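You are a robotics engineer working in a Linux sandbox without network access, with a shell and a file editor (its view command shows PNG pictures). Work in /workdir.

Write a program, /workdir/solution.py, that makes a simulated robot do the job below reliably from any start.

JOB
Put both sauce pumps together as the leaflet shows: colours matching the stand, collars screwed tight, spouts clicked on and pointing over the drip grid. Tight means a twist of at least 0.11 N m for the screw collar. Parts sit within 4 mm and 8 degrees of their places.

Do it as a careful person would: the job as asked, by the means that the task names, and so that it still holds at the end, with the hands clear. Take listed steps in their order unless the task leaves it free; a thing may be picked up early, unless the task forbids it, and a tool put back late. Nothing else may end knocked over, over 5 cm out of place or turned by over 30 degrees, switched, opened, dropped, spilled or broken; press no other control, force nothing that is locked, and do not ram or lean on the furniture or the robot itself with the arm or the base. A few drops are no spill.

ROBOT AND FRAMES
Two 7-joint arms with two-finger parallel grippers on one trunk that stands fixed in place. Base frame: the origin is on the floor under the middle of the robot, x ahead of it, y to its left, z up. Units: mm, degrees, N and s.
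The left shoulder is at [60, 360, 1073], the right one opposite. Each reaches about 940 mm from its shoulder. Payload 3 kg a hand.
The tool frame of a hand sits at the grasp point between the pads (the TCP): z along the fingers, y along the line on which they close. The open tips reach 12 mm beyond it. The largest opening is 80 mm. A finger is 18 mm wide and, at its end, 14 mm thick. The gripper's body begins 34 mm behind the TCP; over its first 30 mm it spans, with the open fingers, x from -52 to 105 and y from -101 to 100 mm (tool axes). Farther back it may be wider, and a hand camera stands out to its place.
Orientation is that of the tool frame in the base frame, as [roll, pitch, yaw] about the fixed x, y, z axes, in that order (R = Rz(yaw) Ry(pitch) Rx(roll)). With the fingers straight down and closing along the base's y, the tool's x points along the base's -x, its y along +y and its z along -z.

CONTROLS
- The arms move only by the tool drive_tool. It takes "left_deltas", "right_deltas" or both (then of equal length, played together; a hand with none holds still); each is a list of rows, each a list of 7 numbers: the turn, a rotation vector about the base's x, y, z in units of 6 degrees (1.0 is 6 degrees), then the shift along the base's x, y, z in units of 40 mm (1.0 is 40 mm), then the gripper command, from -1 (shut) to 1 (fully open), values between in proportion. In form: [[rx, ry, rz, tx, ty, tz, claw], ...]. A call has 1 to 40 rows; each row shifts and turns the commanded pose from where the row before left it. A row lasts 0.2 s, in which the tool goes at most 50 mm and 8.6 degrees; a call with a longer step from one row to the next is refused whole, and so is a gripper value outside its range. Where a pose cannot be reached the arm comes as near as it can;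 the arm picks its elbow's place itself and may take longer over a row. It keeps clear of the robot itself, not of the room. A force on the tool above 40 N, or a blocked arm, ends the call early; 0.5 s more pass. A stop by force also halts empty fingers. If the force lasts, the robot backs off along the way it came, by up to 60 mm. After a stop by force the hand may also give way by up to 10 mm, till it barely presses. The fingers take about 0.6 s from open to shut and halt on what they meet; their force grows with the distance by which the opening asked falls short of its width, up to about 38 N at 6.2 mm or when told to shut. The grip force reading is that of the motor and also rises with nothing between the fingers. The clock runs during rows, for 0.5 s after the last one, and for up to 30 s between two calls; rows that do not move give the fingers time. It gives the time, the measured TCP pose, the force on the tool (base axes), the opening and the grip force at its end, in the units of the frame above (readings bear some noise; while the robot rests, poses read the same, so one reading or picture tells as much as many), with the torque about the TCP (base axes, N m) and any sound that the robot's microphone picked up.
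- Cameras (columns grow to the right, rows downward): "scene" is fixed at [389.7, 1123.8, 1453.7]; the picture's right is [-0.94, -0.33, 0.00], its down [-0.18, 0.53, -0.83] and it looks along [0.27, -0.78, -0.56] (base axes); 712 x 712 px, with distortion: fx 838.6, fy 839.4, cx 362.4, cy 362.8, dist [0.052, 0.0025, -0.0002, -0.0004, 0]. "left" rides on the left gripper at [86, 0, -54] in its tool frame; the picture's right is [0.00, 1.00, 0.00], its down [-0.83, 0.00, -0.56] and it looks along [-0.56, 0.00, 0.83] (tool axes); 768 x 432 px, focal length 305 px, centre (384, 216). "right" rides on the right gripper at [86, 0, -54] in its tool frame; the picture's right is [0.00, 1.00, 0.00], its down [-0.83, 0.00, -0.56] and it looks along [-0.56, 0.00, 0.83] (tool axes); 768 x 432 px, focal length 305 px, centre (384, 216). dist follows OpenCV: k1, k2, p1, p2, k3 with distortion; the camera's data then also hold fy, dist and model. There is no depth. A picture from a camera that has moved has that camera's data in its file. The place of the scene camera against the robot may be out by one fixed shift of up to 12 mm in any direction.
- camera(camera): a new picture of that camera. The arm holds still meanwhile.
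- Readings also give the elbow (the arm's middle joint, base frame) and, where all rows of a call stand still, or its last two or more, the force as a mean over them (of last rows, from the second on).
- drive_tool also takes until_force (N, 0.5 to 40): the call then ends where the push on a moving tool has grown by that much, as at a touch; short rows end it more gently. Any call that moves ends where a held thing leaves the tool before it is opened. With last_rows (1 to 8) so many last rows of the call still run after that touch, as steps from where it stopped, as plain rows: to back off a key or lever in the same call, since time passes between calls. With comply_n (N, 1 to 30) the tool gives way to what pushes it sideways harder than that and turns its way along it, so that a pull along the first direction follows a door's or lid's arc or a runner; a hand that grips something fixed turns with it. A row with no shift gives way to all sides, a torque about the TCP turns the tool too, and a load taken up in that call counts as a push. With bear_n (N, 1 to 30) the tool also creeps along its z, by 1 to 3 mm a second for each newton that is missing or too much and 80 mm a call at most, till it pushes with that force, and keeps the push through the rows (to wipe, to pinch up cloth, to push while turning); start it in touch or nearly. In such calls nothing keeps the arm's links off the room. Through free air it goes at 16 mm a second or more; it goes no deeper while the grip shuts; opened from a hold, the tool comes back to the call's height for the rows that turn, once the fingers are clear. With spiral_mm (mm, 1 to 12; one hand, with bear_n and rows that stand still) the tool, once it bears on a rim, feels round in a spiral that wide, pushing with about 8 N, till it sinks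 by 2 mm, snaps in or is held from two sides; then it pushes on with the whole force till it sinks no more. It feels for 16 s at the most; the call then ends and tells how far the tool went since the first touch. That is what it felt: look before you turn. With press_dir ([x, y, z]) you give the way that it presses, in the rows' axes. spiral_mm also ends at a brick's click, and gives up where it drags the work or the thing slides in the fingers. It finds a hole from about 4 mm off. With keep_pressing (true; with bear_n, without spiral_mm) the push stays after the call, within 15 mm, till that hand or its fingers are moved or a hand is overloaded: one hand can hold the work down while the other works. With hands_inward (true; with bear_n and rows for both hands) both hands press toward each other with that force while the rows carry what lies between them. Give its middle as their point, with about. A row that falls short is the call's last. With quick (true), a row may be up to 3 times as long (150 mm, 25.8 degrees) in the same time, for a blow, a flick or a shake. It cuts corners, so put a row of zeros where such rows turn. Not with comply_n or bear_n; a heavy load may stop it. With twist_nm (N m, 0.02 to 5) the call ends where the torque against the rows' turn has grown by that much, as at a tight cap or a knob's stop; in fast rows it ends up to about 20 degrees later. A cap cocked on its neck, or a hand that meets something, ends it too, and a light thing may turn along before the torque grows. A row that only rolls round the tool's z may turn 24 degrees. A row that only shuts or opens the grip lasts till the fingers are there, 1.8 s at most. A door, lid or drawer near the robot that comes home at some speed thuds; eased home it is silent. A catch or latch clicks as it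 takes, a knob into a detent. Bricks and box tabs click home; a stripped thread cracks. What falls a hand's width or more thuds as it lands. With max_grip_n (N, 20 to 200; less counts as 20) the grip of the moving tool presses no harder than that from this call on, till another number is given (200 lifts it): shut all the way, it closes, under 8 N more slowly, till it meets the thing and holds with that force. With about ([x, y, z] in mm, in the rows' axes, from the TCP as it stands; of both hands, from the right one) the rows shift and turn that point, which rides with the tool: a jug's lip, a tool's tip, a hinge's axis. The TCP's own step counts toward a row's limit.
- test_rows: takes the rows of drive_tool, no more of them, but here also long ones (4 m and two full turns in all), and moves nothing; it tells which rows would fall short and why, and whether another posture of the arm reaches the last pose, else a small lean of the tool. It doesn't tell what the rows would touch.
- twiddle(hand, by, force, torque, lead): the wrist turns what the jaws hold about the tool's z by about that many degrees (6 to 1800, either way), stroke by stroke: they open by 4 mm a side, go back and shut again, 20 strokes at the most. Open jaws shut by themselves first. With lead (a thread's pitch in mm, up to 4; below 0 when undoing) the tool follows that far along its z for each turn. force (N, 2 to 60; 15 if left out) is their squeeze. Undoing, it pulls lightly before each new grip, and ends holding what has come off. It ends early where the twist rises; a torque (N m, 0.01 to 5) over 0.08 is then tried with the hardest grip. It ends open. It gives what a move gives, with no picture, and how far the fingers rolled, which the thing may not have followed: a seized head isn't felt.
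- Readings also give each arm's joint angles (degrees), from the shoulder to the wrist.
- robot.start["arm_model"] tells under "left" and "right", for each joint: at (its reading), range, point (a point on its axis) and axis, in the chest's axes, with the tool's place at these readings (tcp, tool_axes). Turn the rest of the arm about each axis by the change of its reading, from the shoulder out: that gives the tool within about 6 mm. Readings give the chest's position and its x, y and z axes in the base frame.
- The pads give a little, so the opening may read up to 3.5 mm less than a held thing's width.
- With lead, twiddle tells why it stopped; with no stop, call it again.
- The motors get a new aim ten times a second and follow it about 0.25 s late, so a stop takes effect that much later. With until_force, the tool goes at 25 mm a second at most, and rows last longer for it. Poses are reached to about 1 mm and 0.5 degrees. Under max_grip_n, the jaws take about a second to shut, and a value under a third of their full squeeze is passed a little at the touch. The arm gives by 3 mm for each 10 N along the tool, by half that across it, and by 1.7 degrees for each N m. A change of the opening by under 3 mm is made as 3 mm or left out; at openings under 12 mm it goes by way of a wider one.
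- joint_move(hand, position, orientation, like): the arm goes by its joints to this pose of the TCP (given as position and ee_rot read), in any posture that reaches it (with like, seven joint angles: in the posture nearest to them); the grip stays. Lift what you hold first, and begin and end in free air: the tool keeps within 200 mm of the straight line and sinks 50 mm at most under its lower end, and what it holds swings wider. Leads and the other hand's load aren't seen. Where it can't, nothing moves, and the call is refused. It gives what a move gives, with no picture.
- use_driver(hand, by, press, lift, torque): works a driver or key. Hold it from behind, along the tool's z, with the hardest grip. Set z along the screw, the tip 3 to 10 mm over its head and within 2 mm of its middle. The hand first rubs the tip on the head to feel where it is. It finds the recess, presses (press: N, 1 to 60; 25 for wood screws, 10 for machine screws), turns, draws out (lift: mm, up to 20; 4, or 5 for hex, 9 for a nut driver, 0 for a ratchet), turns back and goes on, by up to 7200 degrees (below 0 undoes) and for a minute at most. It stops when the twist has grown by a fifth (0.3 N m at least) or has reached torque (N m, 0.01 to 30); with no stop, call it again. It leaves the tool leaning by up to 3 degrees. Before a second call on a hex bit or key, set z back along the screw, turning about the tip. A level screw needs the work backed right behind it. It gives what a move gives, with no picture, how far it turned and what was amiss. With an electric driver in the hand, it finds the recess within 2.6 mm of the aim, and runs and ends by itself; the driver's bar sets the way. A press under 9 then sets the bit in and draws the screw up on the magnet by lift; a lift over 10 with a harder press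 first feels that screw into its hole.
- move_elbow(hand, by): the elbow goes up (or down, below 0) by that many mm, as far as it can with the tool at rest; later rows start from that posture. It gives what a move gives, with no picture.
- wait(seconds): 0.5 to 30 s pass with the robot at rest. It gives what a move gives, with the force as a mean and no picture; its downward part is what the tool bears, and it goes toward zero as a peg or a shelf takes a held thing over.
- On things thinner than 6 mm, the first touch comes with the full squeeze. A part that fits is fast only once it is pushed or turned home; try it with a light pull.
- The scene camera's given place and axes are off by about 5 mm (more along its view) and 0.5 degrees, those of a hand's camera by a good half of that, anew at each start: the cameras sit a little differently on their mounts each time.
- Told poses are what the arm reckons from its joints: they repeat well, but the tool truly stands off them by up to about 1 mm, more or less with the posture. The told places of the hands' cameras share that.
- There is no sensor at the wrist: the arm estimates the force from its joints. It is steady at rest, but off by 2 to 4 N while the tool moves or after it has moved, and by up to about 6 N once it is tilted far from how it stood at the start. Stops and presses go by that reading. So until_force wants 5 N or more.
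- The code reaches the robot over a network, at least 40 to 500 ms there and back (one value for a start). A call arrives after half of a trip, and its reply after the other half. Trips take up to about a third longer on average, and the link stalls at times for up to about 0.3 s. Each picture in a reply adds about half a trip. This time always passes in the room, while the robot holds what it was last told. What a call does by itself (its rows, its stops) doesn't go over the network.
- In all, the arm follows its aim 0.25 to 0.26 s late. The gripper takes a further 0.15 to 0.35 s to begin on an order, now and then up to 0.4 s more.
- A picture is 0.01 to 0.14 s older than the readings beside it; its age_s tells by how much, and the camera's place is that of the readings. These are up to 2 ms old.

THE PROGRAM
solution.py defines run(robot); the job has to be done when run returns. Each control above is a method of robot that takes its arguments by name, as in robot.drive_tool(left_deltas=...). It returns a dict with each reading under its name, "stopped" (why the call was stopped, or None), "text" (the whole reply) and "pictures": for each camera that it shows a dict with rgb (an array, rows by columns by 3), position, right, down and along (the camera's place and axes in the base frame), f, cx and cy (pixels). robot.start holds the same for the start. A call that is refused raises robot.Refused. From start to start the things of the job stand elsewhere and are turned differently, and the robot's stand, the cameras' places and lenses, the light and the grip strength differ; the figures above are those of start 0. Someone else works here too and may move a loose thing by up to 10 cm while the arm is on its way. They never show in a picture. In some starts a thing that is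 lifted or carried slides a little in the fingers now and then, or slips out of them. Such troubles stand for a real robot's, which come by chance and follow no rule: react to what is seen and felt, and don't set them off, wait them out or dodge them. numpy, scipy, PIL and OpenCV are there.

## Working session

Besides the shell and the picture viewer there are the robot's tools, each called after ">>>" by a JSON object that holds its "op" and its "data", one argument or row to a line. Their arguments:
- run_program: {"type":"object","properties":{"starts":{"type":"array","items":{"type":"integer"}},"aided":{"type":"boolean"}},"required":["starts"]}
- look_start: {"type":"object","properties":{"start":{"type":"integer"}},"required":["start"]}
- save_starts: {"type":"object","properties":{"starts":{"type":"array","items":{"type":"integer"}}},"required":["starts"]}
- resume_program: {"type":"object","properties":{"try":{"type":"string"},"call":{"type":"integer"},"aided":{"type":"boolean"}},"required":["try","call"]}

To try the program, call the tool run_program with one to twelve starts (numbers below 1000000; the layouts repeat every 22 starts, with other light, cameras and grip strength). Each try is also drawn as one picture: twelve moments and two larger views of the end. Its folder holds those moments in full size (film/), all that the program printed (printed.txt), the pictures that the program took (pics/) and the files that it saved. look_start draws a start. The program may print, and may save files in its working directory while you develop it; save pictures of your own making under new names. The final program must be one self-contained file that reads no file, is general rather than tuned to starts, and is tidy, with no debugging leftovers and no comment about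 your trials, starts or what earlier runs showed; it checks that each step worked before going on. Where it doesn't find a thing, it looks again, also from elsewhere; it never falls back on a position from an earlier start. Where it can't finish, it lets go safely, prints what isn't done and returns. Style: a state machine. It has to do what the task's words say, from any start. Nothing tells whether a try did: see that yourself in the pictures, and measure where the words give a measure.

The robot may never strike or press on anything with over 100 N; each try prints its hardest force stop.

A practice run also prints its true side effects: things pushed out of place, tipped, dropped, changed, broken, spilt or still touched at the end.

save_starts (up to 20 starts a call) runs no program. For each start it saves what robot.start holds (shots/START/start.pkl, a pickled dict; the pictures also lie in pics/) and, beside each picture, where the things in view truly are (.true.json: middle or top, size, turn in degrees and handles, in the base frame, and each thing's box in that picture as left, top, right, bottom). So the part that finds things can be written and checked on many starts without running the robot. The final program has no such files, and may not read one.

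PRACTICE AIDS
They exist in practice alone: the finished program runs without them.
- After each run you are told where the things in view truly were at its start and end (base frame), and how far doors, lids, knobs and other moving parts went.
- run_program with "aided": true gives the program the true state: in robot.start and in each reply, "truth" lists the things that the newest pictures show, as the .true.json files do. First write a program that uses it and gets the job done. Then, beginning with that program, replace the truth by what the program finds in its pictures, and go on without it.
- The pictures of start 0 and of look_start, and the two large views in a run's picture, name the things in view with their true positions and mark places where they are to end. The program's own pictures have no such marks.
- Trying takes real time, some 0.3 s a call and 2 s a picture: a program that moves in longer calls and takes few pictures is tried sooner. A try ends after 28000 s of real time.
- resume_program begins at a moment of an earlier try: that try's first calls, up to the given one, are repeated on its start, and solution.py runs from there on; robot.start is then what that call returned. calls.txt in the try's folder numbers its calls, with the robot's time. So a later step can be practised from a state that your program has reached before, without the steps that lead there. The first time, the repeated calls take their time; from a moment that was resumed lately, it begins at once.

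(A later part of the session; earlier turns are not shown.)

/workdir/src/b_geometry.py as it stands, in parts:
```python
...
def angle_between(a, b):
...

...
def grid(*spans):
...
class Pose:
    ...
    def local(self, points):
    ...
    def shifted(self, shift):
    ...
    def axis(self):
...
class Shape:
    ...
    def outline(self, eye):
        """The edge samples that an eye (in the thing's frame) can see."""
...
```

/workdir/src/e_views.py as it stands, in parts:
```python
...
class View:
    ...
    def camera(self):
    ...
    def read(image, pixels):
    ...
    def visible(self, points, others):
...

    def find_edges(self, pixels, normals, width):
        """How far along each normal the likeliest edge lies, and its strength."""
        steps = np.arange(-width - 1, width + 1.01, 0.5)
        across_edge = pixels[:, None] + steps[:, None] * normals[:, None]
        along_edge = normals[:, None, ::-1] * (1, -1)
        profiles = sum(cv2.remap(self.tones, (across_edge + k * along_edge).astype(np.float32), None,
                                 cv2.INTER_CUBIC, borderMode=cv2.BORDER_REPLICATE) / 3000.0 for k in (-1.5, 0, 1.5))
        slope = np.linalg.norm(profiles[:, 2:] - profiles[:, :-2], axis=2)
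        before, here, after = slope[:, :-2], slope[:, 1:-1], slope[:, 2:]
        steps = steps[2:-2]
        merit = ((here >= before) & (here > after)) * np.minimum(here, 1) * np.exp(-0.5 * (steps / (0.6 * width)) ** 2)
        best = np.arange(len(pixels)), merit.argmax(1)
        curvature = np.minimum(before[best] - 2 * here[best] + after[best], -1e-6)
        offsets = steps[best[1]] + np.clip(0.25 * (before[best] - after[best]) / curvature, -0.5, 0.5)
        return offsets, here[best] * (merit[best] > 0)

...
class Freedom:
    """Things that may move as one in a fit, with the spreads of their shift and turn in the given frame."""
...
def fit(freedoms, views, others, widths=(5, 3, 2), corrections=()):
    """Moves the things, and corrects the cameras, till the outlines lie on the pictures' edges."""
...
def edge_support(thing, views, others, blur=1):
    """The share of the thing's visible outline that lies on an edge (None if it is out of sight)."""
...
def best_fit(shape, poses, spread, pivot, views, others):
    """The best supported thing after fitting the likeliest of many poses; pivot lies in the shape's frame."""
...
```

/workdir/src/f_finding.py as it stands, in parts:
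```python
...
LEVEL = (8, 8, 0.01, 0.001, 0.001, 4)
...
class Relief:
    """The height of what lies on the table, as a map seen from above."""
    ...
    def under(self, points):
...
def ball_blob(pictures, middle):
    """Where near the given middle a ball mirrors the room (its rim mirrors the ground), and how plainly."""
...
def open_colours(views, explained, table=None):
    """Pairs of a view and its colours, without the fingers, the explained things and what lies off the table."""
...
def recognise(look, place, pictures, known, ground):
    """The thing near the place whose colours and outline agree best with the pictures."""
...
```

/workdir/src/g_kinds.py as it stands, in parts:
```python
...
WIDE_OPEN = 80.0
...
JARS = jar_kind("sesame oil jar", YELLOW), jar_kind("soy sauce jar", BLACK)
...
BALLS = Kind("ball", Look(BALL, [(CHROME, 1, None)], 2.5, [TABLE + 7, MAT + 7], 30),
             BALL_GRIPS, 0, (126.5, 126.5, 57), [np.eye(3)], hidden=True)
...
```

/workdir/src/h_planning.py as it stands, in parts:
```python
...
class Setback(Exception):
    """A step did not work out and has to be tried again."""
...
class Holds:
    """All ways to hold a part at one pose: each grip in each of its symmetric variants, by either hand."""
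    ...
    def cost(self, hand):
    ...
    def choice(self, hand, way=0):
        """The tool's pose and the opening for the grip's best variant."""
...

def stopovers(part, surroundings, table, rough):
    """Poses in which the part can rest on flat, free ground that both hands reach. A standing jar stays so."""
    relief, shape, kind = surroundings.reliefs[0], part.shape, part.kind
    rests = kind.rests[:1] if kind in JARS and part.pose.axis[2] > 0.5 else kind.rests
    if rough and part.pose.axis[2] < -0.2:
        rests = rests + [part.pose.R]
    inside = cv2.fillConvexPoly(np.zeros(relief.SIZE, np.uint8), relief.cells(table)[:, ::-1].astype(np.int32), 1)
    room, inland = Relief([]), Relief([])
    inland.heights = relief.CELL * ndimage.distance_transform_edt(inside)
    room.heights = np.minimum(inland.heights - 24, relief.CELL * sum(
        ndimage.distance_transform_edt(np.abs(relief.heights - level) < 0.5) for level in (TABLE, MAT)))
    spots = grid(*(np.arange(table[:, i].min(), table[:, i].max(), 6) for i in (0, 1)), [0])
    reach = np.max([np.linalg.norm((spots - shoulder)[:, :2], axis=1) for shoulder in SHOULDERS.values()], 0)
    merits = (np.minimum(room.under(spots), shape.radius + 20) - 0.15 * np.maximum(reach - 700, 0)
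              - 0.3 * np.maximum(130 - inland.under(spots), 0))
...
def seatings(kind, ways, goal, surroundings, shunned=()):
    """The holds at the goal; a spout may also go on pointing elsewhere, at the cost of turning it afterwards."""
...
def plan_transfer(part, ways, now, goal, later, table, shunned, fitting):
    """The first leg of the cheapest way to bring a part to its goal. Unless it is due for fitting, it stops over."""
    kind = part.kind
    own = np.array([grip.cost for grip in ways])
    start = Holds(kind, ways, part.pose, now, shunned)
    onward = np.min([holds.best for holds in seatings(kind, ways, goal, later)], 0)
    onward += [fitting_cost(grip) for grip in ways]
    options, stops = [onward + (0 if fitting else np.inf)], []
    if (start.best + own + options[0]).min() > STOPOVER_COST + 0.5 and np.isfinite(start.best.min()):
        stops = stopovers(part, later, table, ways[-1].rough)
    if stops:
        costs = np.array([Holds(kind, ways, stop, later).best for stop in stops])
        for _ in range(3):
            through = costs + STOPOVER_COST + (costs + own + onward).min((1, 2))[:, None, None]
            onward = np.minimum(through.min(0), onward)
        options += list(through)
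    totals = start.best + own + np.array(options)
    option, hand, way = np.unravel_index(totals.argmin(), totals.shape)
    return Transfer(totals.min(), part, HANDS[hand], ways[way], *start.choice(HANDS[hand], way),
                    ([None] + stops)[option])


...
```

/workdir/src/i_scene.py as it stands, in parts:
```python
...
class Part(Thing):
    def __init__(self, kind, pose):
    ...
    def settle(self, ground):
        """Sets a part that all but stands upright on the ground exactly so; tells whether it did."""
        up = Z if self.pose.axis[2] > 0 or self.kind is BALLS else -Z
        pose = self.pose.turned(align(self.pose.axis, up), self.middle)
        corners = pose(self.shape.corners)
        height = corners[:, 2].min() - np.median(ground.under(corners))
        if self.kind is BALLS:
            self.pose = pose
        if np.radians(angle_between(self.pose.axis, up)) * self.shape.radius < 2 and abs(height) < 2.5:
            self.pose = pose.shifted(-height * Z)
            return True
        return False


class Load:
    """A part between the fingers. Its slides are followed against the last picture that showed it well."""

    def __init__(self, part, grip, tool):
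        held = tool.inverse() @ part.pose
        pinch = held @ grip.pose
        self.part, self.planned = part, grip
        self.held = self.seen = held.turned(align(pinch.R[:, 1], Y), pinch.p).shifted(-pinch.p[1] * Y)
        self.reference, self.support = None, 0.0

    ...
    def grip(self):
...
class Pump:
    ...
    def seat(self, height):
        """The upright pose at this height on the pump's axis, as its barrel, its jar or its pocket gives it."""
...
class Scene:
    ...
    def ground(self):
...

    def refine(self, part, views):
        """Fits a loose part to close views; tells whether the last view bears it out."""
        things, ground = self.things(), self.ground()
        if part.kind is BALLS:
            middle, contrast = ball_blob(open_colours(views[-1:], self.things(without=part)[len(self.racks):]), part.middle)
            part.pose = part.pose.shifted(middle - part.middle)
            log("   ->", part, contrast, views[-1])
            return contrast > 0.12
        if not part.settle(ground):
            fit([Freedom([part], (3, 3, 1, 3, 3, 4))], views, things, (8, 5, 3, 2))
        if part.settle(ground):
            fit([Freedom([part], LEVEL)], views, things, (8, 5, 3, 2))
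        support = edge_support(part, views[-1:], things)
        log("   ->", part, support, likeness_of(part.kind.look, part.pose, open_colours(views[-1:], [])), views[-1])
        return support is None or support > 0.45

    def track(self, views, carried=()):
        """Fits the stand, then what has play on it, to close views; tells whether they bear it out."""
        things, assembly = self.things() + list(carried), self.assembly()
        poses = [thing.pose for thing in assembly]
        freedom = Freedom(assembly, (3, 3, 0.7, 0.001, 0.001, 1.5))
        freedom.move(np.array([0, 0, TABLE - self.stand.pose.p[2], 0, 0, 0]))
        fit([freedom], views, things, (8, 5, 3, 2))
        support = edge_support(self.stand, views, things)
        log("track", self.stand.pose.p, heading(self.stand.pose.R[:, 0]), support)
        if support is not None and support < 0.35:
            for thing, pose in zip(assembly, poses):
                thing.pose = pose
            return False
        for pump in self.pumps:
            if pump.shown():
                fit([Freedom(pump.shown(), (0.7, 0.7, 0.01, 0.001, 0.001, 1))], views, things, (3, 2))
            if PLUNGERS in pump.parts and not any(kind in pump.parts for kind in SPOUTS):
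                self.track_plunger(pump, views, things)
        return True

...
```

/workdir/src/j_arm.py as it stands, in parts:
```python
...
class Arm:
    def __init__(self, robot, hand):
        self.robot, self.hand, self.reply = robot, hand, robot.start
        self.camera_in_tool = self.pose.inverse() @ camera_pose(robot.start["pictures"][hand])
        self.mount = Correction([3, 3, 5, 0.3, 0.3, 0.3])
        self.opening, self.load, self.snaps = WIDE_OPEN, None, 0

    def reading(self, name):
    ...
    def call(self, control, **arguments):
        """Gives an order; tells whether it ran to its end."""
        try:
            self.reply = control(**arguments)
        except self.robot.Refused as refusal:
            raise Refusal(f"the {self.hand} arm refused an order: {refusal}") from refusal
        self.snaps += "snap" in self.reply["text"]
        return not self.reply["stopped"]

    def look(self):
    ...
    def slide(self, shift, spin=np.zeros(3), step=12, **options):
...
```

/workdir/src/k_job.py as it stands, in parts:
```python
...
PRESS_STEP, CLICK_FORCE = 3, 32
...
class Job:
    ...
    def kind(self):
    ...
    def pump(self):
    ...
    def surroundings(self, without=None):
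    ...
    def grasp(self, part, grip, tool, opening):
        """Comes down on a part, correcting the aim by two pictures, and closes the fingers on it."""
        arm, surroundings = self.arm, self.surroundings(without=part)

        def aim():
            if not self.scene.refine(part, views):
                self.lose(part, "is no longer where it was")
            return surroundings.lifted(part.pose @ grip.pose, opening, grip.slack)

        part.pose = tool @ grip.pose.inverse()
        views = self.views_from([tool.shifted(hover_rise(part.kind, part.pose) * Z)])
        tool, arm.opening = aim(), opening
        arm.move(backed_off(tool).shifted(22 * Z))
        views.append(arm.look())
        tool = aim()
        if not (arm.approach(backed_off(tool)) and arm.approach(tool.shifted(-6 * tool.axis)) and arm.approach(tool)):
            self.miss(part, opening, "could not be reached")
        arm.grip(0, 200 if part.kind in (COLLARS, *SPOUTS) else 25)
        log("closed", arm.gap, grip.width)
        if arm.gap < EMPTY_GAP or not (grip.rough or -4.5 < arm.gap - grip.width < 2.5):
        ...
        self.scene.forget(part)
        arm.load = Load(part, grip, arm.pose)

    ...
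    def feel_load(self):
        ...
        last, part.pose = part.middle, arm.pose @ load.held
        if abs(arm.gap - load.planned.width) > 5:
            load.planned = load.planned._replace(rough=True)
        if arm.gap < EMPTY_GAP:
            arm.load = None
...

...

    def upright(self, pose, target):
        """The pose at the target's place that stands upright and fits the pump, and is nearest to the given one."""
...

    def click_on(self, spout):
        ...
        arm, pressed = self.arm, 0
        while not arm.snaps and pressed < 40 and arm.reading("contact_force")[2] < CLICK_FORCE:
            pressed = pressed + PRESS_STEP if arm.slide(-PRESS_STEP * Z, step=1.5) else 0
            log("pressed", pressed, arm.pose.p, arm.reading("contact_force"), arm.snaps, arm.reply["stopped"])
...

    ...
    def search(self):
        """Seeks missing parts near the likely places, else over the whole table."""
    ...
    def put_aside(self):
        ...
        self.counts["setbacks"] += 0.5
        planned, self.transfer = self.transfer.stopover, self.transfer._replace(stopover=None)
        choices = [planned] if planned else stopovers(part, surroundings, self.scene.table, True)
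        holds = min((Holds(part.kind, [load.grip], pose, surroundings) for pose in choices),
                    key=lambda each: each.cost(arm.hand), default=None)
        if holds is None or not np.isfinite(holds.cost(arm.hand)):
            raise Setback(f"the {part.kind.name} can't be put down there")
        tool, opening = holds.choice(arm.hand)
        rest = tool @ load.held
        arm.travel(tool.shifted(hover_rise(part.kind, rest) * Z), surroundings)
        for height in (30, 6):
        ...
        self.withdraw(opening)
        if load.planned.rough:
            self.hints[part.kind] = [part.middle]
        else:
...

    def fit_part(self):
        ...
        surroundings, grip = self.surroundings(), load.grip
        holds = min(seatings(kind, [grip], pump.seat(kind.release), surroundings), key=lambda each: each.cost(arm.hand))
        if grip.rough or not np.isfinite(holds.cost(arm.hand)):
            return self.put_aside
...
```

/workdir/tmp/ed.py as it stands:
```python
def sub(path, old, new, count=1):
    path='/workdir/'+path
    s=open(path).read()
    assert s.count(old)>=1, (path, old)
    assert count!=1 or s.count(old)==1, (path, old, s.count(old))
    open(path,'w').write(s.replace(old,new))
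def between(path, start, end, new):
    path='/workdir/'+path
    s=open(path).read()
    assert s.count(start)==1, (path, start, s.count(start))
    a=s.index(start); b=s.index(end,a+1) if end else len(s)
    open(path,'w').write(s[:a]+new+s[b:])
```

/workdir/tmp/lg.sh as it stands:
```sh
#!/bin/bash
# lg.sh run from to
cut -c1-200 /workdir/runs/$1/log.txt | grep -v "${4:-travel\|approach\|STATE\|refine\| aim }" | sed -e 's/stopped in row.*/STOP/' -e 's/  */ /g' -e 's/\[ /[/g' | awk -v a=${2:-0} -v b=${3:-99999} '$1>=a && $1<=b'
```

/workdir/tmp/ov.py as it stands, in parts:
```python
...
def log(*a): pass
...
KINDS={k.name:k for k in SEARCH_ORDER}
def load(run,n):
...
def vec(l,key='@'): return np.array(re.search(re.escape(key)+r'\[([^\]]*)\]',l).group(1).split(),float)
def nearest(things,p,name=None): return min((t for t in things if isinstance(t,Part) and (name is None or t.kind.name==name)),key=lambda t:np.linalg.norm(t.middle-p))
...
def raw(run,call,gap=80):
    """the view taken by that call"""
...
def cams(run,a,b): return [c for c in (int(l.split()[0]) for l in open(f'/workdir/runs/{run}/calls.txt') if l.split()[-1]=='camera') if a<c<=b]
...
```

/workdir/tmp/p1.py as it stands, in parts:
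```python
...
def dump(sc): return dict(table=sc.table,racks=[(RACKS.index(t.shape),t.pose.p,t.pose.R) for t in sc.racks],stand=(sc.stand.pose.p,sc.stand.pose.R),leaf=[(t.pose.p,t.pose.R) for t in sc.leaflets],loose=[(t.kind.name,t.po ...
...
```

```bash
cd /workdir && cat > tmp/e.py <<'E'
exec(open('/workdir/tmp/ed.py').read())
sub('src/k_job.py','''        while not arm.snaps and pressed < 40 and arm.reading("contact_force")[2] < CLICK_FORCE:
            pressed''','''        for _ in range(14):
            if arm.snaps or arm.reading("contact_force")[2] > CLICK_FORCE:
                break
            pressed''')
sub('src/i_scene.py','''        height = corners[:, 2].min() - np.median(ground.under(corners))
''','''        foot = corners[corners[:, 2] < corners[:, 2].min() + 0.1]
        height = foot[0, 2] - ground.under((foot + foot.mean(0)) / 2).max()
''')
E
python tmp/e.py; cat > tmp/r1.py <<'E'
# collects refine cases: (run, kind name, start pose, view ids, others)
exec(open('/workdir/tmp/ov.py').read())
cases=[]
for f in sorted(glob.glob('/workdir/runs/02[02]_*/log.txt')):
    run=f.split('/')[-2]; last=None; cur=None
    for l in open(f):
        ids=[int(x) for x in re.findall(r'<(\d+)>',l)]
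        if ' plan ' in l:
            name=re.search(r'plan (.*?)@',l).group(1); cur=dict(run=run,name=name,mid=vec(l),T=float(re.search(r'\] T([\d.]+)',l).group(1)),last=last,ids=[],after=[]); cases.append(cur)
        elif '   ->' in l and cur is not None: cur['ids']+=ids
        if ids: last=ids[-1]
out=[]
for c in cases:
    if not c['ids']: continue
    pose=None
    if c['last']:
        d=pickle.load(open(f"/workdir/runs/{c['run']}/ov/{c['last']:03d}.pkl",'rb'))
        for name,p,R in d['things']:
            if name==c['name'] and np.linalg.norm(Pose(p,R)(KINDS[name].shape.middle)-c['mid'])<0.3: pose=(p,R)
    elif 'jar' in c['name'] or 'barrel' in c['name']:
        v,things=load(c['run'],c['ids'][0]); part=nearest(things,c['mid'],c['name'])
        allc=cams(c['run'],0,10000)[:21]; views=[]
        for call in allc:
            w=raw(c['run'],call); 
            if np.linalg.norm(w.camera.p-part.middle)<450: views.append(w)
        pics=open_colours(views,[],v.table)
        t=recognise(part.kind.look,c['mid'][:2],pics,[t for t in things if t is not part],Relief([t for t in things if not isinstance(t,Part)]))
        print(c['run'],c['mid'],c['T'],t.middle,angle_between(t.pose.axis,Z)); pose=(t.pose.p,t.pose.R)
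    if pose: c['pose']=pose; out.append(c)
pickle.dump(out,open('/workdir/tmp/refine.pkl','wb')); print(len(cases),len(out))
E
time python tmp/r1.py
```

```text
020_start1 [900.8 660.8 793.8] 0.5 [900.7 660.1 794. ] 0.5110426048241329
020_start10 [891.4 384.9 793.3] 0.8 [892.  385.2 792.3] 0.36061167458285104
020_start18 [961.9 306.9 790. ] 7.9 [962.6 306.7 789.5] 7.638383092602102
020_start2 [906.3 658.6 793.4] 0.6 [905.9 657.5 794.1] 0.8648993979615124
020_start3 [845.9 659.4 793. ] 0.0 [845.2 658.3 793.8] 0.5555063541953659
020_start4 [821.8 558.1 793. ] 0.0 [821.7 557.4 793.8] 0.6589939429564465
020_start5 [952.3 541.1 789.4] 10.1 [951.7 540.5 789.6] 10.27584824316683
020_start6 [907.7 596.4 793. ] 0.0 [907.2 595.7 794.1] 0.6667490109617052
020_start7 [840.2 337.6 790.1] 7.9 [839.8 337.1 790.2] 8.077127229150694
020_start8 [820.1 460.9 793. ] 0.0 [820.  460.4 794.1] 0.5741488901004623
020_start9 [842.  600.2 793. ] 0.0 [842.1 599.1 793.7] 0.5323794084513496
022_start11 [855.9 675.8 793.5] 0.7 [855.7 674.7 793.3] 0.6236653877877428
022_start13 [930.3 624.7 793.2] 0.3 [930.4 624.4 793.4] 0.6066712563325616
022_start15 [864.3 568.5 793. ] 0.0 [864.1 567.9 794.2] 0.6935640295690877
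022_start16 [827.  389.  767.9] 73.2 [826.9 388.5 768.2] 73.27825836096748
022_start20 [917.7 616.4 794.1] 0.6 [916.6 615.5 794.6] 0.6729421117330654
022_start21 [811.5 513.1 793. ] 0.0 [811.5 512.2 793.9] 0.47160653755395415
022_start22 [821.5 635.3 793. ] 0.0 [821.3 634.2 793.1] 0.2491905652369128
022_start34 [845.7 641.3 792.9] 0.5 [845.7 639.9 793.1] 0.3258332230247546
022_start36 [938.6 339.8 785. ] 0.0 [939.4 339.5 784.5] 0.7570671810465418
022_start41 [843.1 544.9 793. ] 0.0 [843.1 544.1 793.9] 0.5506032201558807
339 267
real	0m36.112s
user	0m32.756s
sys	0m0.994s
```

```bash
cd /workdir && cat > tmp/r2.py <<'E'
exec(open('/workdir/tmp/ov.py').read())
cases=pickle.load(open('/workdir/tmp/refine.pkl','rb'))
def old(part,views,things,ground):
    if not part.settle(ground):
        fit([Freedom([part], (3, 3, 1, 3, 3, 4))], views, things, (8, 5, 3, 2))
    if part.settle(ground):
        fit([Freedom([part], LEVEL)], views, things, (8, 5, 3, 2))
def firm(part,views,things,ground):
    big=part.shape.radius>50
    if not part.settle(ground):
        fit([Freedom([part], (3, 3, 1, .02 if big else 3, .02 if big else 3, 4))], views, things, (8, 5, 3, 2))
    if part.settle(ground):
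        fit([Freedom([part], LEVEL)], views, things, (8, 5, 3, 2))
def multi(part,views,things,ground):
    big=part.shape.radius>50
    others=[t for t in things if t is not part]
    spread=LEVEL if part.settle(ground) else (3, 3, 1, .02 if big else 3, .02 if big else 3, 4)
    poses=[part.pose.shifted(s) for s in grid(*[(-3,-1.5,0,1.5,3)]*2,[0])]
    part.pose=best_fit(part.shape,poses,spread,Pose(part.shape.middle,part.pose.R.T),views,others).pose
    part.settle(ground)
res=collections.defaultdict(list)
for c in cases[int(sys.argv[1])::2]:
    if c['name']=='ball': continue
    L=[load(c['run'],n) for n in c['ids']]; vs=[v for v,_ in L]; things=L[0][1]
    part=nearest(things,c['mid'],c['name']); tr=[t for t in vs[-1].truth if c['name'] in t['name']]
    if not tr: continue
    t=min(tr,key=lambda t:np.linalg.norm(t['centre']-c['mid']))
    if np.linalg.norm(t['centre']-c['mid'])>6: continue
    ground=Relief([x for x in things if not isinstance(x,Part)])
    for fn in (old,firm,multi):
        part.pose=Pose(*c['pose'])
        for k in range(len(vs)): fn(part,vs[:k+1],things,ground)
        T=angle_between(part.pose.axis,Z); T=min(T,180-T) if c['name']=='spring' else T; TT=min(t['tilt'],180-t['tilt']) if c['name']=='spring' else t['tilt']
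        res[c['name'].split()[-1],fn.__name__].append((*(part.middle-t['centre']),T-TT,edge_support(part,vs[-1:],things) or 0,c['run'],c['ids']))
pickle.dump(dict(res),open(f'/workdir/tmp/r2_{sys.argv[1]}.pkl','wb'))
E
(python tmp/r2.py 0 & python tmp/r2.py 1; wait); cat > tmp/r3.py <<'E'
import pickle,numpy as np
np.set_printoptions(precision=2,suppress=True,linewidth=200)
a,b=[pickle.load(open(f'/workdir/tmp/r2_{i}.pkl','rb')) for i in (0,1)]
for k in sorted(a):
    rows=a[k]+b.get(k,[]); e=np.array([r[:5] for r in rows])
    w=[(r[5][2:],r[6][0],np.round(r[:5],1).tolist()) for r in rows if np.hypot(r[0],r[1])>2.1 or abs(r[3])>2.5 or r[4]<.47]
    print(k,len(e),'rms',np.sqrt((e[:,:4]**2).mean(0)),'sup',e[:,4].mean().round(2),e[:,4].min().round(2),w)
E
python tmp/r3.py
```

```text
('barrel', 'firm') 41 rms [0.73 0.87 1.12 0.24] sup 0.73 0.59 [('0_start10', 108, [-1.5, 2.2, 1.9, 0.5, 0.8]), ('0_start3', 43, [-0.2, 2.3, 1.3, 0.8, 0.7]), ('2_start16', 57, [-2.1, 0.2, 1.7, -0.0, 0.6]), ('0_start3', 57, [-2.3, -0.7, 0.4, 0.1, 0.8])]
('barrel', 'multi') 41 rms [0.71 0.89 1.13 0.24] sup 0.74 0.59 [('0_start10', 108, [-1.5, 2.2, 1.9, 0.5, 0.8]), ('0_start3', 43, [-0.2, 2.3, 1.3, 0.8, 0.7]), ('0_start3', 57, [-2.3, -0.7, 0.4, 0.1, 0.8])]
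('barrel', 'old') 41 rms [0.73 0.87 1.05 0.25] sup 0.74 0.59 [('0_start10', 108, [-1.6, 2.1, 1.6, 0.1, 0.8]), ('0_start3', 43, [-0.1, 2.4, 0.7, 0.1, 0.8]), ('2_start16', 57, [-2.2, 0.1, 1.4, -0.5, 0.7]), ('0_start3', 57, [-2.3, -0.7, 0.4, 0.1, 0.8])]
('collar', 'firm') 35 rms [0.57 0.91 0.47 1.03] sup 0.67 0.54 [('0_start3', 110, [0.5, 2.4, 0.3, 0.0, 0.6]), ('0_start3', 121, [-1.2, 2.3, 0.3, 0.0, 0.7]), ('0_start9', 149, [1.3, 0.6, -0.8, 3.1, 0.6]), ('2_start20', 120, [0.4, 1.9, -1.3, 3.6, 0.6])]
('collar', 'multi') 35 rms [0.62 0.86 0.41 0.9 ] sup 0.68 0.54 [('0_start3', 110, [0.5, 2.3, 0.3, 0.0, 0.6]), ('0_start3', 121, [-1.1, 2.2, 0.3, 0.0, 0.7]), ('0_start9', 149, [1.7, 0.9, -0.9, 3.7, 0.6])]
('collar', 'old') 35 rms [0.57 0.91 0.47 1.03] sup 0.67 0.54 [('0_start3', 110, [0.5, 2.4, 0.3, 0.0, 0.6]), ('0_start3', 121, [-1.2, 2.3, 0.3, 0.0, 0.7]), ('0_start9', 149, [1.3, 0.6, -0.8, 3.1, 0.6]), ('2_start20', 120, [0.4, 1.9, -1.3, 3.6, 0.6])]
('jar', 'firm') 42 rms [0.89 0.77 0.41 0.23] sup 0.68 0.53 [('0_start3', 22, [-2.5, -0.6, -0.0, 0.0, 0.7]), ('2_start16', 27, [-2.4, 1.1, -0.4, 0.6, 0.7])]
('jar', 'multi') 42 rms [0.85 0.76 0.43 0.23] sup 0.68 0.53 [('0_start3', 22, [-2.5, -0.6, -0.0, 0.0, 0.7]), ('2_start16', 27, [-2.4, 1.1, -0.4, 0.6, 0.7])]
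('jar', 'old') 42 rms [0.81 0.78 0.38 0.62] sup 0.69 0.53 [('0_start3', 22, [-2.5, -0.6, -0.0, 0.0, 0.7]), ('2_start17', 34, [-1.0, -0.3, 0.1, 3.8, 0.6])]
('plunger', 'firm') 37 rms [0.53 0.68 0.81 0.65] sup 0.7 0.53 [('0_start18', 104, [0.2, 0.8, 1.4, -3.2, 0.6])]
('plunger', 'multi') 37 rms [0.53 0.68 0.81 0.53] sup 0.71 0.54 [('2_start11', 103, [0.5, -0.0, 1.5, 3.0, 0.7])]
('plunger', 'old') 37 rms [0.53 0.68 0.81 0.65] sup 0.7 0.53 [('0_start18', 104, [0.2, 0.8, 1.4, -3.2, 0.6])]
('spout', 'firm') 34 rms [0.59 0.9  0.56 0.69] sup 0.79 0.63 [('0_start3', 132, [-1.4, 2.0, -0.0, 0.0, 0.7]), ('0_start4', 130, [-0.2, 0.8, -2.0, -3.0, 0.6])]
('spout', 'multi') 34 rms [0.59 0.91 0.6  0.72] sup 0.79 0.47 [('0_start3', 132, [-1.4, 2.1, -0.0, 0.0, 0.8]), ('0_start4', 130, [-0.3, -0.3, -2.0, -3.0, 0.5])]
('spout', 'old') 34 rms [0.59 0.9  0.56 0.69] sup 0.79 0.63 [('0_start3', 132, [-1.4, 2.0, -0.0, 0.0, 0.7]), ('0_start4', 130, [-0.2, 0.8, -2.0, -3.0, 0.6])]
('spring', 'firm') 36 rms [0.86 0.61 0.09 0.6 ] sup 0.66 0.52 [('2_start41', 75, [3.2, -0.5, 0.2, -1.0, 0.6]), ('0_start4', 77, [0.9, 0.8, -0.5, -3.1, 0.7])]
('spring', 'multi') 36 rms [0.69 0.63 0.05 0.69] sup 0.67 0.52 [('0_start4', 77, [0.8, 1.1, -0.2, -3.8, 0.7])]
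('spring', 'old') 36 rms [0.86 0.61 0.09 0.6 ] sup 0.66 0.52 [('2_start41', 75, [3.2, -0.5, 0.2, -1.0, 0.6]), ('0_start4', 77, [0.9, 0.8, -0.5, -3.1, 0.7])]
```

```bash
cd /workdir && cat > tmp/e.py <<'E'
exec(open('/workdir/tmp/ed.py').read())
between('src/i_scene.py','''        if not part.settle(ground):
            fit([Freedom([part], (3, 3, 1, 3, 3, 4))]''','''        support = edge_support(part, views[-1:], things)''','''        tilt = 3 if part.shape.radius < 50 else 0.02
        spread = LEVEL if part.settle(ground) else (3, 3, 1, tilt, tilt, 4)
        fit([Freedom([part], spread)], views, things, (8, 5, 3))
        poses = [part.pose.shifted(shift) for shift in grid(*[np.linspace(-3, 3, 5)] * 2, [0])]
        pivot = Pose(part.shape.middle, part.pose.R.T)
        part.pose = best_fit(part.shape, poses, spread, pivot, views, self.things(without=part)).pose
        part.settle(ground)
''')
sub('src/i_scene.py','''"""Fits a loose part to close views; tells whether the last view bears it out."""''','''"""Fits a loose part to close views, which show a large one's tilt poorly; tells whether they bear it out."""''')
E
python tmp/e.py; bash tmp/lg.sh 022_start17 60 144 | grep -v "STATE" | head -40 | cut -c1-170; bash tmp/lg.sh 022_start17 330 700 | cut -c1-170 | head -70
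```

```text
93 #46 -> ball@[800.5 45. 747. ] T0.0 err[2.5 -2. 0. ] T98 0.27 <22>
95 #48 -> ball@[806.5 53. 747. ] T0.0 err[8.5 6. 0. ] T98 -0.00 <23>
95 #48 SETBACK the ball is no longer where it was
112 #58 found ball@[798.5 47.5 747. ] T0.0 err[0.5 0.5 0. ] T98 0.52 0.59
112 #58 plan ball@[798.5 47.5 747. ] T0.0 err[0.5 0.5 0. ] T98 left 7.81 [5.5 0. 13.7] 5.00 5.00 False 29.00 [680. -28. 748.]
125 #60 -> ball@[800. 45. 747.] T0.0 err[2. -2. 0.] T98 0.29 <28>
127 #62 -> ball@[802. 53. 747.] T0.0 err[4. 6. 0.] T98 -0.00 <29>
127 #62 SETBACK the ball is no longer where it was
144 #72 found ball@[798.5 48. 747. ] T0.0 err[0.5 1. 0. ] T98 0.50 0.67
144 #72 plan sesame oil jar@[952.6 553.7 790.5] T6.9 err[0.6 1.7 0.5] T7 left 3.47 [0. 24. 80.] 52.00 46.73 False 71.00 None
330 #168 found ball@[798.5 48. 747. ] T0.0 err[0.5 1. 0. ] T98 0.48 0.63
330 #168 plan ball@[798.5 48. 747. ] T0.0 err[0.5 1. 0. ] T98 left 17.67 [5.5 0. 13.7] 5.00 5.00 False 29.00 [680. -28. 748.]
343 #170 -> ball@[801. 44. 747.] T0.0 err[3. -3. 0.] T98 0.22 <69>
346 #172 -> ball@[806.5 52. 747. ] T0.0 err[8.5 5. 0. ] T98 -0.00 <70>
346 #172 SETBACK the ball is no longer where it was
362 #182 found ball@[798.5 48. 747. ] T0.0 err[0.5 1. 0. ] T98 0.59 0.68
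362 #182 plan ball@[798.5 48. 747. ] T0.0 err[0.5 1. 0. ] T98 left 17.67 [5.5 0. 13.7] 5.00 5.00 False 29.00 [680. -28. 748.]
375 #184 -> ball@[801. 44. 747.] T0.0 err[3. -3. 0.] T98 0.22 <75>
378 #186 -> ball@[806.5 52. 747. ] T0.0 err[8.5 5. 0. ] T98 -0.00 <76>
378 #186 SETBACK the ball is no longer where it was
395 #196 found ball@[798. 48. 747.] T0.0 err[0. 1. 0.] T98 0.49 0.64
395 #196 plan ball@[798. 48. 747.] T0.0 err[0. 1. 0.] T98 left 17.63 [5.5 0. 13.7] 5.00 5.00 False 29.00 [680. -28. 748.]
408 #198 -> ball@[801.5 44.5 747. ] T0.0 err[3.5 -2.5 0. ] T98 0.18 <81>
411 #200 -> ball@[806. 52.5 747. ] T0.0 err[8. 5.5 0. ] T98 -0.00 <82>
411 #200 SETBACK the ball is no longer where it was
428 #210 found ball@[798.5 48. 747. ] T0.0 err[0.5 1. 0. ] T98 0.51 0.67
428 #210 plan ball@[798.5 48. 747. ] T0.0 err[0.5 1. 0. ] T98 left 17.67 [5.5 0. 13.7] 5.00 5.00 False 29.00 [680. -28. 748.]
442 #212 -> ball@[801.5 44.5 747. ] T0.0 err[3.5 -2.5 0. ] T98 0.20 <87>
444 #214 -> ball@[807.5 52.5 747. ] T0.0 err[9.5 5.5 0. ] T98 -0.00 <88>
444 #214 SETBACK the ball is no longer where it was
461 #224 found ball@[798. 48. 747.] T0.0 err[0. 1. 0.] T98 0.44 0.63
461 #224 plan ball@[798. 48. 747.] T0.0 err[0. 1. 0.] T98 left 17.63 [5.5 0. 13.7] 5.00 5.00 False 29.00 [680. -28. 748.]
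475 #226 -> ball@[801. 44.5 747. ] T0.0 err[3. -2.5 0. ] T98 0.22 <93>
477 #228 -> ball@[806.5 52.5 747. ] T0.0 err[8.5 5.5 0. ] T98 -0.00 <94>
477 #228 SETBACK the ball is no longer where it was
495 #238 found ball@[798.5 48. 747. ] T0.0 err[0.5 1. 0. ] T98 0.52 0.70
495 #238 plan ball@[798.5 48. 747. ] T0.0 err[0.5 1. 0. ] T98 left 17.67 [5.5 0. 13.7] 5.00 5.00 False 29.00 [680. -28. 748.]
508 #240 -> ball@[801. 44. 747.] T0.0 err[3. -3. 0.] T98 0.21 <99>
510 #242 -> ball@[806.5 52. 747. ] T0.0 err[8.5 5. 0. ] T98 -0.00 <100>
510 #242 SETBACK the ball is no longer where it was
528 #252 found ball@[798.5 48. 747. ] T0.0 err[0.5 1. 0. ] T98 0.51 0.66
528 #252 plan ball@[798.5 48. 747. ] T0.0 err[0.5 1. 0. ] T98 left 17.67 [5.5 0. 13.7] 5.00 5.00 False 29.00 [680. -28. 748.]
541 #254 -> ball@[801. 44.5 747. ] T0.0 err[3. -2.5 0. ] T98 0.22 <105>
543 #256 -> ball@[807. 52.5 747. ] T0.0 err[9. 5.5 0. ] T98 -0.00 <106>
543 #256 SETBACK the ball is no longer where it was
562 #266 found ball@[798. 48. 747.] T0.0 err[0. 1. 0.] T98 0.46 0.57
562 #266 plan ball@[798. 48. 747.] T0.0 err[0. 1. 0.] T98 left 17.63 [5.5 0. 13.7] 5.00 5.00 False 29.00 [680. -28. 748.]
575 #268 -> ball@[801.5 44.5 747. ] T0.0 err[3.5 -2.5 0. ] T98 0.20 <111>
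577 #270 -> ball@[806. 52.5 747. ] T0.0 err[8. 5.5 0. ] T98 -0.00 <112>
577 #270 SETBACK the ball is no longer where it was
595 #280 found ball@[798. 48. 747.] T0.0 err[0. 1. 0.] T98 0.47 0.61
595 #280 plan ball@[798. 48. 747.] T0.0 err[0. 1. 0.] T98 left 17.63 [5.5 0. 13.7] 5.00 5.00 False 29.00 [680. -28. 748.]
608 #282 -> ball@[801. 44. 747.] T0.0 err[3. -3. 0.] T98 0.21 <117>
610 #284 -> ball@[807. 52. 747.] T0.0 err[9. 5. 0.] T98 -0.00 <118>
610 #284 SETBACK the ball is no longer where it was
628 #294 found ball@[798.5 48. 747. ] T0.0 err[0.5 1. 0. ] T98 0.53 0.67
628 #294 plan ball@[798.5 48. 747. ] T0.0 err[0.5 1. 0. ] T98 left 17.67 [5.5 0. 13.7] 5.00 5.00 False 29.00 [680. -28. 748.]
642 #296 -> ball@[801. 44. 747.] T0.0 err[3. -3. 0.] T98 0.21 <123>
644 #298 -> ball@[806.5 52. 747. ] T0.0 err[8.5 5. 0. ] T98 -0.00 <124>
644 #298 SETBACK the ball is no longer where it was
661 #308 found ball@[798.5 48. 747. ] T0.0 err[0.5 1. 0. ] T98 0.50 0.67
661 #308 plan ball@[798.5 48. 747. ] T0.0 err[0.5 1. 0. ] T98 left 17.67 [5.5 0. 13.7] 5.00 5.00 False 29.00 [680. -28. 748.]
674 #310 -> ball@[801. 44. 747.] T0.0 err[3. -3. 0.] T98 0.20 <129>
676 #312 -> ball@[806.5 52. 747. ] T0.0 err[8.5 5. 0. ] T98 -0.00 <130>
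676 #312 SETBACK the ball is no longer where it was
681 #314 cpu 196.49
```

```bash
cd /workdir && python tmp/crop.py 022_start17 500 250 1040 700 3 0.9 22 23 24 r22 r23 r26; bash tmp/lg.sh 022_start34 320 400 "STATE" | cut -c1-220 | head -50
```

```text
320 #178 travel right [430. -650. 1030.] 865.00 [-30.3 -10.5 -7.7 136.8 -1.7 53.8 -6.9] 1.36 None
323 #179 travel left [665.5 154.7 924.8] 865.00 [15.1 25.2 3.9 106.2 -2. 48.8 5. ] 0.42 None
326 #181 travel left [674.2 160.7 924.8] 865.00 [13.7 26.2 4.8 104.7 -3. 49.3 -70.1] 2.03 None
326 #182 track [667.9 202.2 740.2] -107.94 0.72
326 #182 inspect soy sauce jar@[673.2 151.7 792.6] T0.2 err[-0.8 0.7 -0.4] T0 0.83 [0.6 0.7 7.4] -179.63 <58> <59>
326 #182 plan barrel@[828.9 349.3 793. ] T0.0 err[-0.1 0.3 0. ] T0 left 0.03 [0. 0. 101.9] 0.00 0.00 False 41.00 None
332 #183 travel left [828.9 349.3 966.9] 865.00 [0.2 48.6 1. 60.1 -0.7 71.5 88.4] 1.91 None
332 #184 -> barrel@[828.3 348.3 793. ] T0.0 err[-0.7 -0.7 0. ] T0 0.79 0.29 <60>
335 #186 -> barrel@[828.3 348.2 793. ] T0.0 err[-0.7 -0.8 0. ] T0 0.72 0.29 <61>
337 #187 approach [-0.2 -0.2 -0.2] [-0.5 1.1 0.1] None
338 #188 approach [-0.2 -0.4 -0.2] [0.3 0.2 0.7] None
340 #189 approach [-0.2 0.3 0.4] [0.2 0.6 0.2] None
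342 #190 closed 25.30 26
342 #191 load barrel@[827.8 348.1 793. ] T0.0 err[-1.2 -0.9 -0. ] T1 25.30 <62>
347 #194 >> heard: thud
347 #194 travel left [701. 241.6 967.2] 865.00 [5. 37. 0.6 79.4 -0.3 63. 80.8] 22.22 stopped (left hand): the held thing left the tool; the commanded pose is now the measured one
347 #194 SETBACK the left arm was stopped on its way
347 #194 SETBACK the barrel can't be put down there
347 #194 SETBACK the barrel can't be put down there
347 #194 SETBACK the barrel can't be put down there
347 #194 SETBACK the barrel can't be put down there
347 #194 SETBACK the barrel can't be put down there
347 #194 SETBACK the barrel can't be put down there
347 #194 SETBACK the barrel can't be put down there
347 #194 SETBACK the barrel can't be put down there
347 #194 SETBACK the barrel can't be put down there
363 #198 cpu 47.85[ WARN:0@0.025] global loadsave.cpp:275 findDecoder imread_('/workdir/runs/022_start17/ov/024.jpg'): can't open/read file: check file path/integrity
Traceback (most recent call last):
  File "/workdir/tmp/crop.py", line 11, in <module>
    im=cv2.resize(im[y0:y1,x0:x1],None,fx=sc,fy=sc,interpolation=cv2.INTER_AREA if sc<1 else cv2.INTER_CUBIC)
                  ~~^^^^^^^^^^^^^
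TypeError: 'NoneType' object is not subscriptable
```

View /workdir/tmp/m.png

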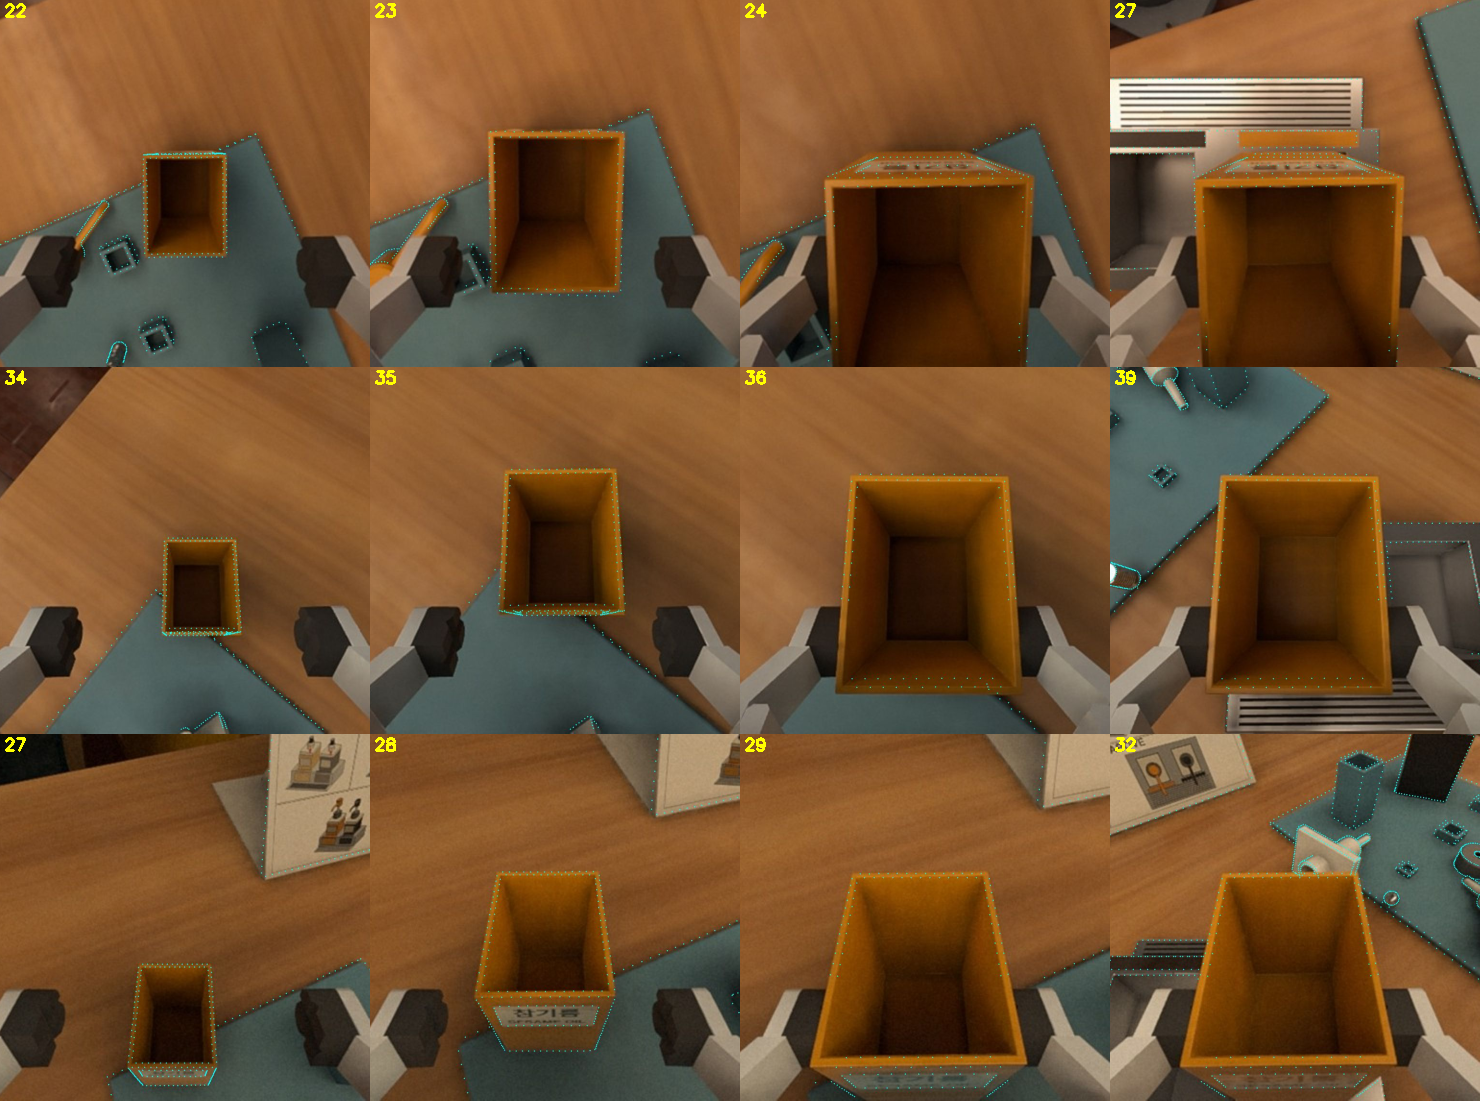

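```bash
cd /workdir && python tmp/crop.py 022_start17 500 250 1040 700 2 1.1 22 23 r22 r23
```

```text
(no output)
```

View /workdir/tmp/m.png

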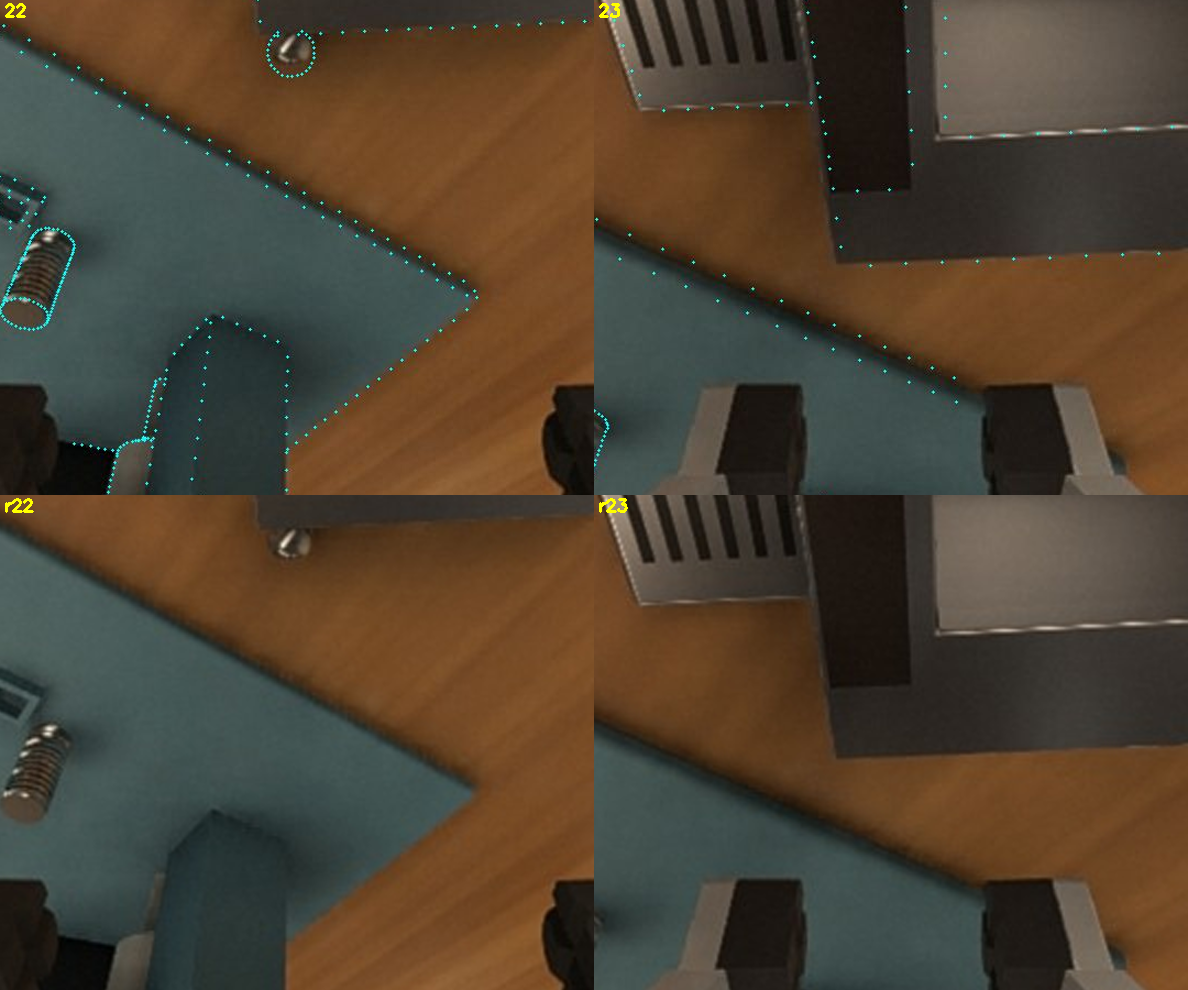

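```bash
cd /workdir && cat > tmp/e.py <<'E'
exec(open('/workdir/tmp/ed.py').read())
sub('src/e_views.py','''    def find_edges(self''','''    def share_seen(self, thing, others):
        return self.visible(thing.pose(thing.shape.outline(thing.pose.local(self.camera.p))[:, :3]), others).mean()

    def find_edges(self''')
between('src/i_scene.py','''    def refine(self, part, views):''','''    def track(self''','''    def refine(self, part, views):
        """Fits a loose part to close views, which show a large one's tilt poorly; tells whether they bear it out."""
        others, ground = self.things(without=part), self.ground()
        if views[-1].share_seen(part, others) < (0.9 if part.kind is BALLS else 0.35):
            log("   -> hidden", part, views[-1])
            return True
        if part.kind is BALLS:
            middle, contrast = ball_blob(open_colours(views[-1:], others[len(self.racks):]), part.middle)
            part.pose = part.pose.shifted(middle - part.middle)
            log("   ->", part, contrast, views[-1])
            return contrast > 0.12
        tilt = 3 if part.shape.radius < 50 else 0.02
        spread = LEVEL if part.settle(ground) else (3, 3, 1, tilt, tilt, 4)
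        fit([Freedom([part], spread)], views, others, (8, 5, 3))
        poses = [part.pose.shifted(shift) for shift in grid(*[np.linspace(-3, 3, 5)] * 2, [0])]
        part.pose = best_fit(part.shape, poses, spread, Pose(part.shape.middle, part.pose.R.T), views, others).pose
        part.settle(ground)
        support = edge_support(part, views[-1:], others) or 0
        log("   ->", part, support, views[-1].share_seen(part, others), views[-1])
        return support > 0.45

''')
# slips
sub('src/j_arm.py','''        self.snaps += "snap" in self.reply["text"]
''','''        self.snaps += "snap" in self.reply["text"]
        self.slipped |= "held thing left" in self.reply["text"]
''')
sub('src/j_arm.py','''self.opening, self.load, self.snaps = WIDE_OPEN, None, 0''','''self.opening, self.load, self.snaps, self.slipped = WIDE_OPEN, None, 0, False''')
sub('src/k_job.py','''        if abs(arm.gap - load.planned.width) > 5:
            load.planned''','''        if arm.slipped or abs(arm.gap - load.gap) > 2:
            arm.slide(np.zeros(3))
            arm.slipped = False
        if abs(arm.gap - load.gap) > 5:
            load.planned''')
sub('src/k_job.py','''arm.load = Load(part, grip, arm.pose)''','''arm.load = Load(part, grip, arm.pose, arm.gap)''')
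sub('src/i_scene.py','''    def __init__(self, part, grip, tool):''','''    def __init__(self, part, grip, tool, gap):''')
sub('src/i_scene.py','''        self.part, self.planned = part, grip
''','''        self.part, self.planned, self.gap = part, grip, gap
''')
# stopovers
sub('src/h_planning.py','''def stopovers(part, surroundings, table, rough):
    """Poses in which the part can rest on flat, free ground that both hands reach. A standing jar stays so."""
    relief, shape, kind = surroundings.reliefs[0], part.shape, part.kind
    rests = kind.rests[:1] if kind in JARS and part.pose.axis[2] > 0.5 else kind.rests
    if rough and part.pose.axis[2] < -0.2:
        rests = rests + [part.pose.R]
''','''def rests_for(part, rough):
    """A standing jar stays so; a part that lies on its head may have to be moved as it is."""
    rests = part.kind.rests[:1] if part.kind in JARS and part.pose.axis[2] > 0.5 else part.kind.rests
    return rests + [part.pose.R] * int(rough and part.pose.axis[2] < -0.2)


def stopovers(part, rests, surroundings, table):
    """Poses in which the part can rest on flat, free ground that both hands reach."""
    relief, shape, kind = surroundings.reliefs[0], part.shape, part.kind
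''')
sub('src/h_planning.py','''stops = stopovers(part, later, table, ways[-1].rough)''','''stops = stopovers(part, rests_for(part, ways[-1].rough), later, table)''')
between('src/k_job.py','''        planned, self.transfer = self.transfer.stopover''','''        rest = tool @ load.held''','''        planned, self.transfer = self.transfer.stopover, self.transfer._replace(stopover=None)
        holds = self.cheapest([Holds(part.kind, [load.grip], planned, surroundings)] if planned else [])
        for rests in (rests_for(part, False), [part.pose.R]):
            holds = holds or self.cheapest([Holds(part.kind, [load.grip], pose, surroundings)
                                            for pose in stopovers(part, rests, surroundings, self.scene.table)])
        if not holds:
            raise Setback(f"the {part.kind.name} can't be put down anywhere")
        tool, opening = holds.choice(arm.hand)
''')
sub('src/k_job.py','''        if load.planned.rough:
            self.hints''','''        if load.planned.rough or all(angle_between(rest[2], part.pose.R[2]) > 2 for rest in part.kind.rests):
            self.hints''')
sub('src/k_job.py','''        holds = min(seatings(kind, [grip], pump.seat(kind.release), surroundings), key=lambda each: each.cost(arm.hand))
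        if grip.rough or not np.isfinite(holds.cost(arm.hand)):''','''        holds = self.cheapest(seatings(kind, [grip], pump.seat(kind.release), surroundings))
        if grip.rough or not holds:''')
sub('src/k_job.py','''    def upright(self, pose, target):''','''    def cheapest(self, choices):
        """Of several holds, the one that the working hand makes most easily, if it can make any."""
        possible = [holds for holds in choices if np.isfinite(holds.cost(self.arm.hand))]
        return min(possible, key=lambda holds: holds.cost(self.arm.hand), default=None)

    def upright(self, pose, target):''')
E
python tmp/e.py; grep -n "stopovers(" tmp/p2.py tmp/c5.py; python build.py
```

```text
tmp/c5.py:24:            msg+=f'FAIL take{part.taking_cost(sc.things(part)):.0f} rough{len(rg)} stops{len(stopovers(part,su,sc.table,True))} near{near[0]:.0f}{near[1][-6:]} at{sc.stand.pose.local(part.middle)}'; break
2253 lines
```

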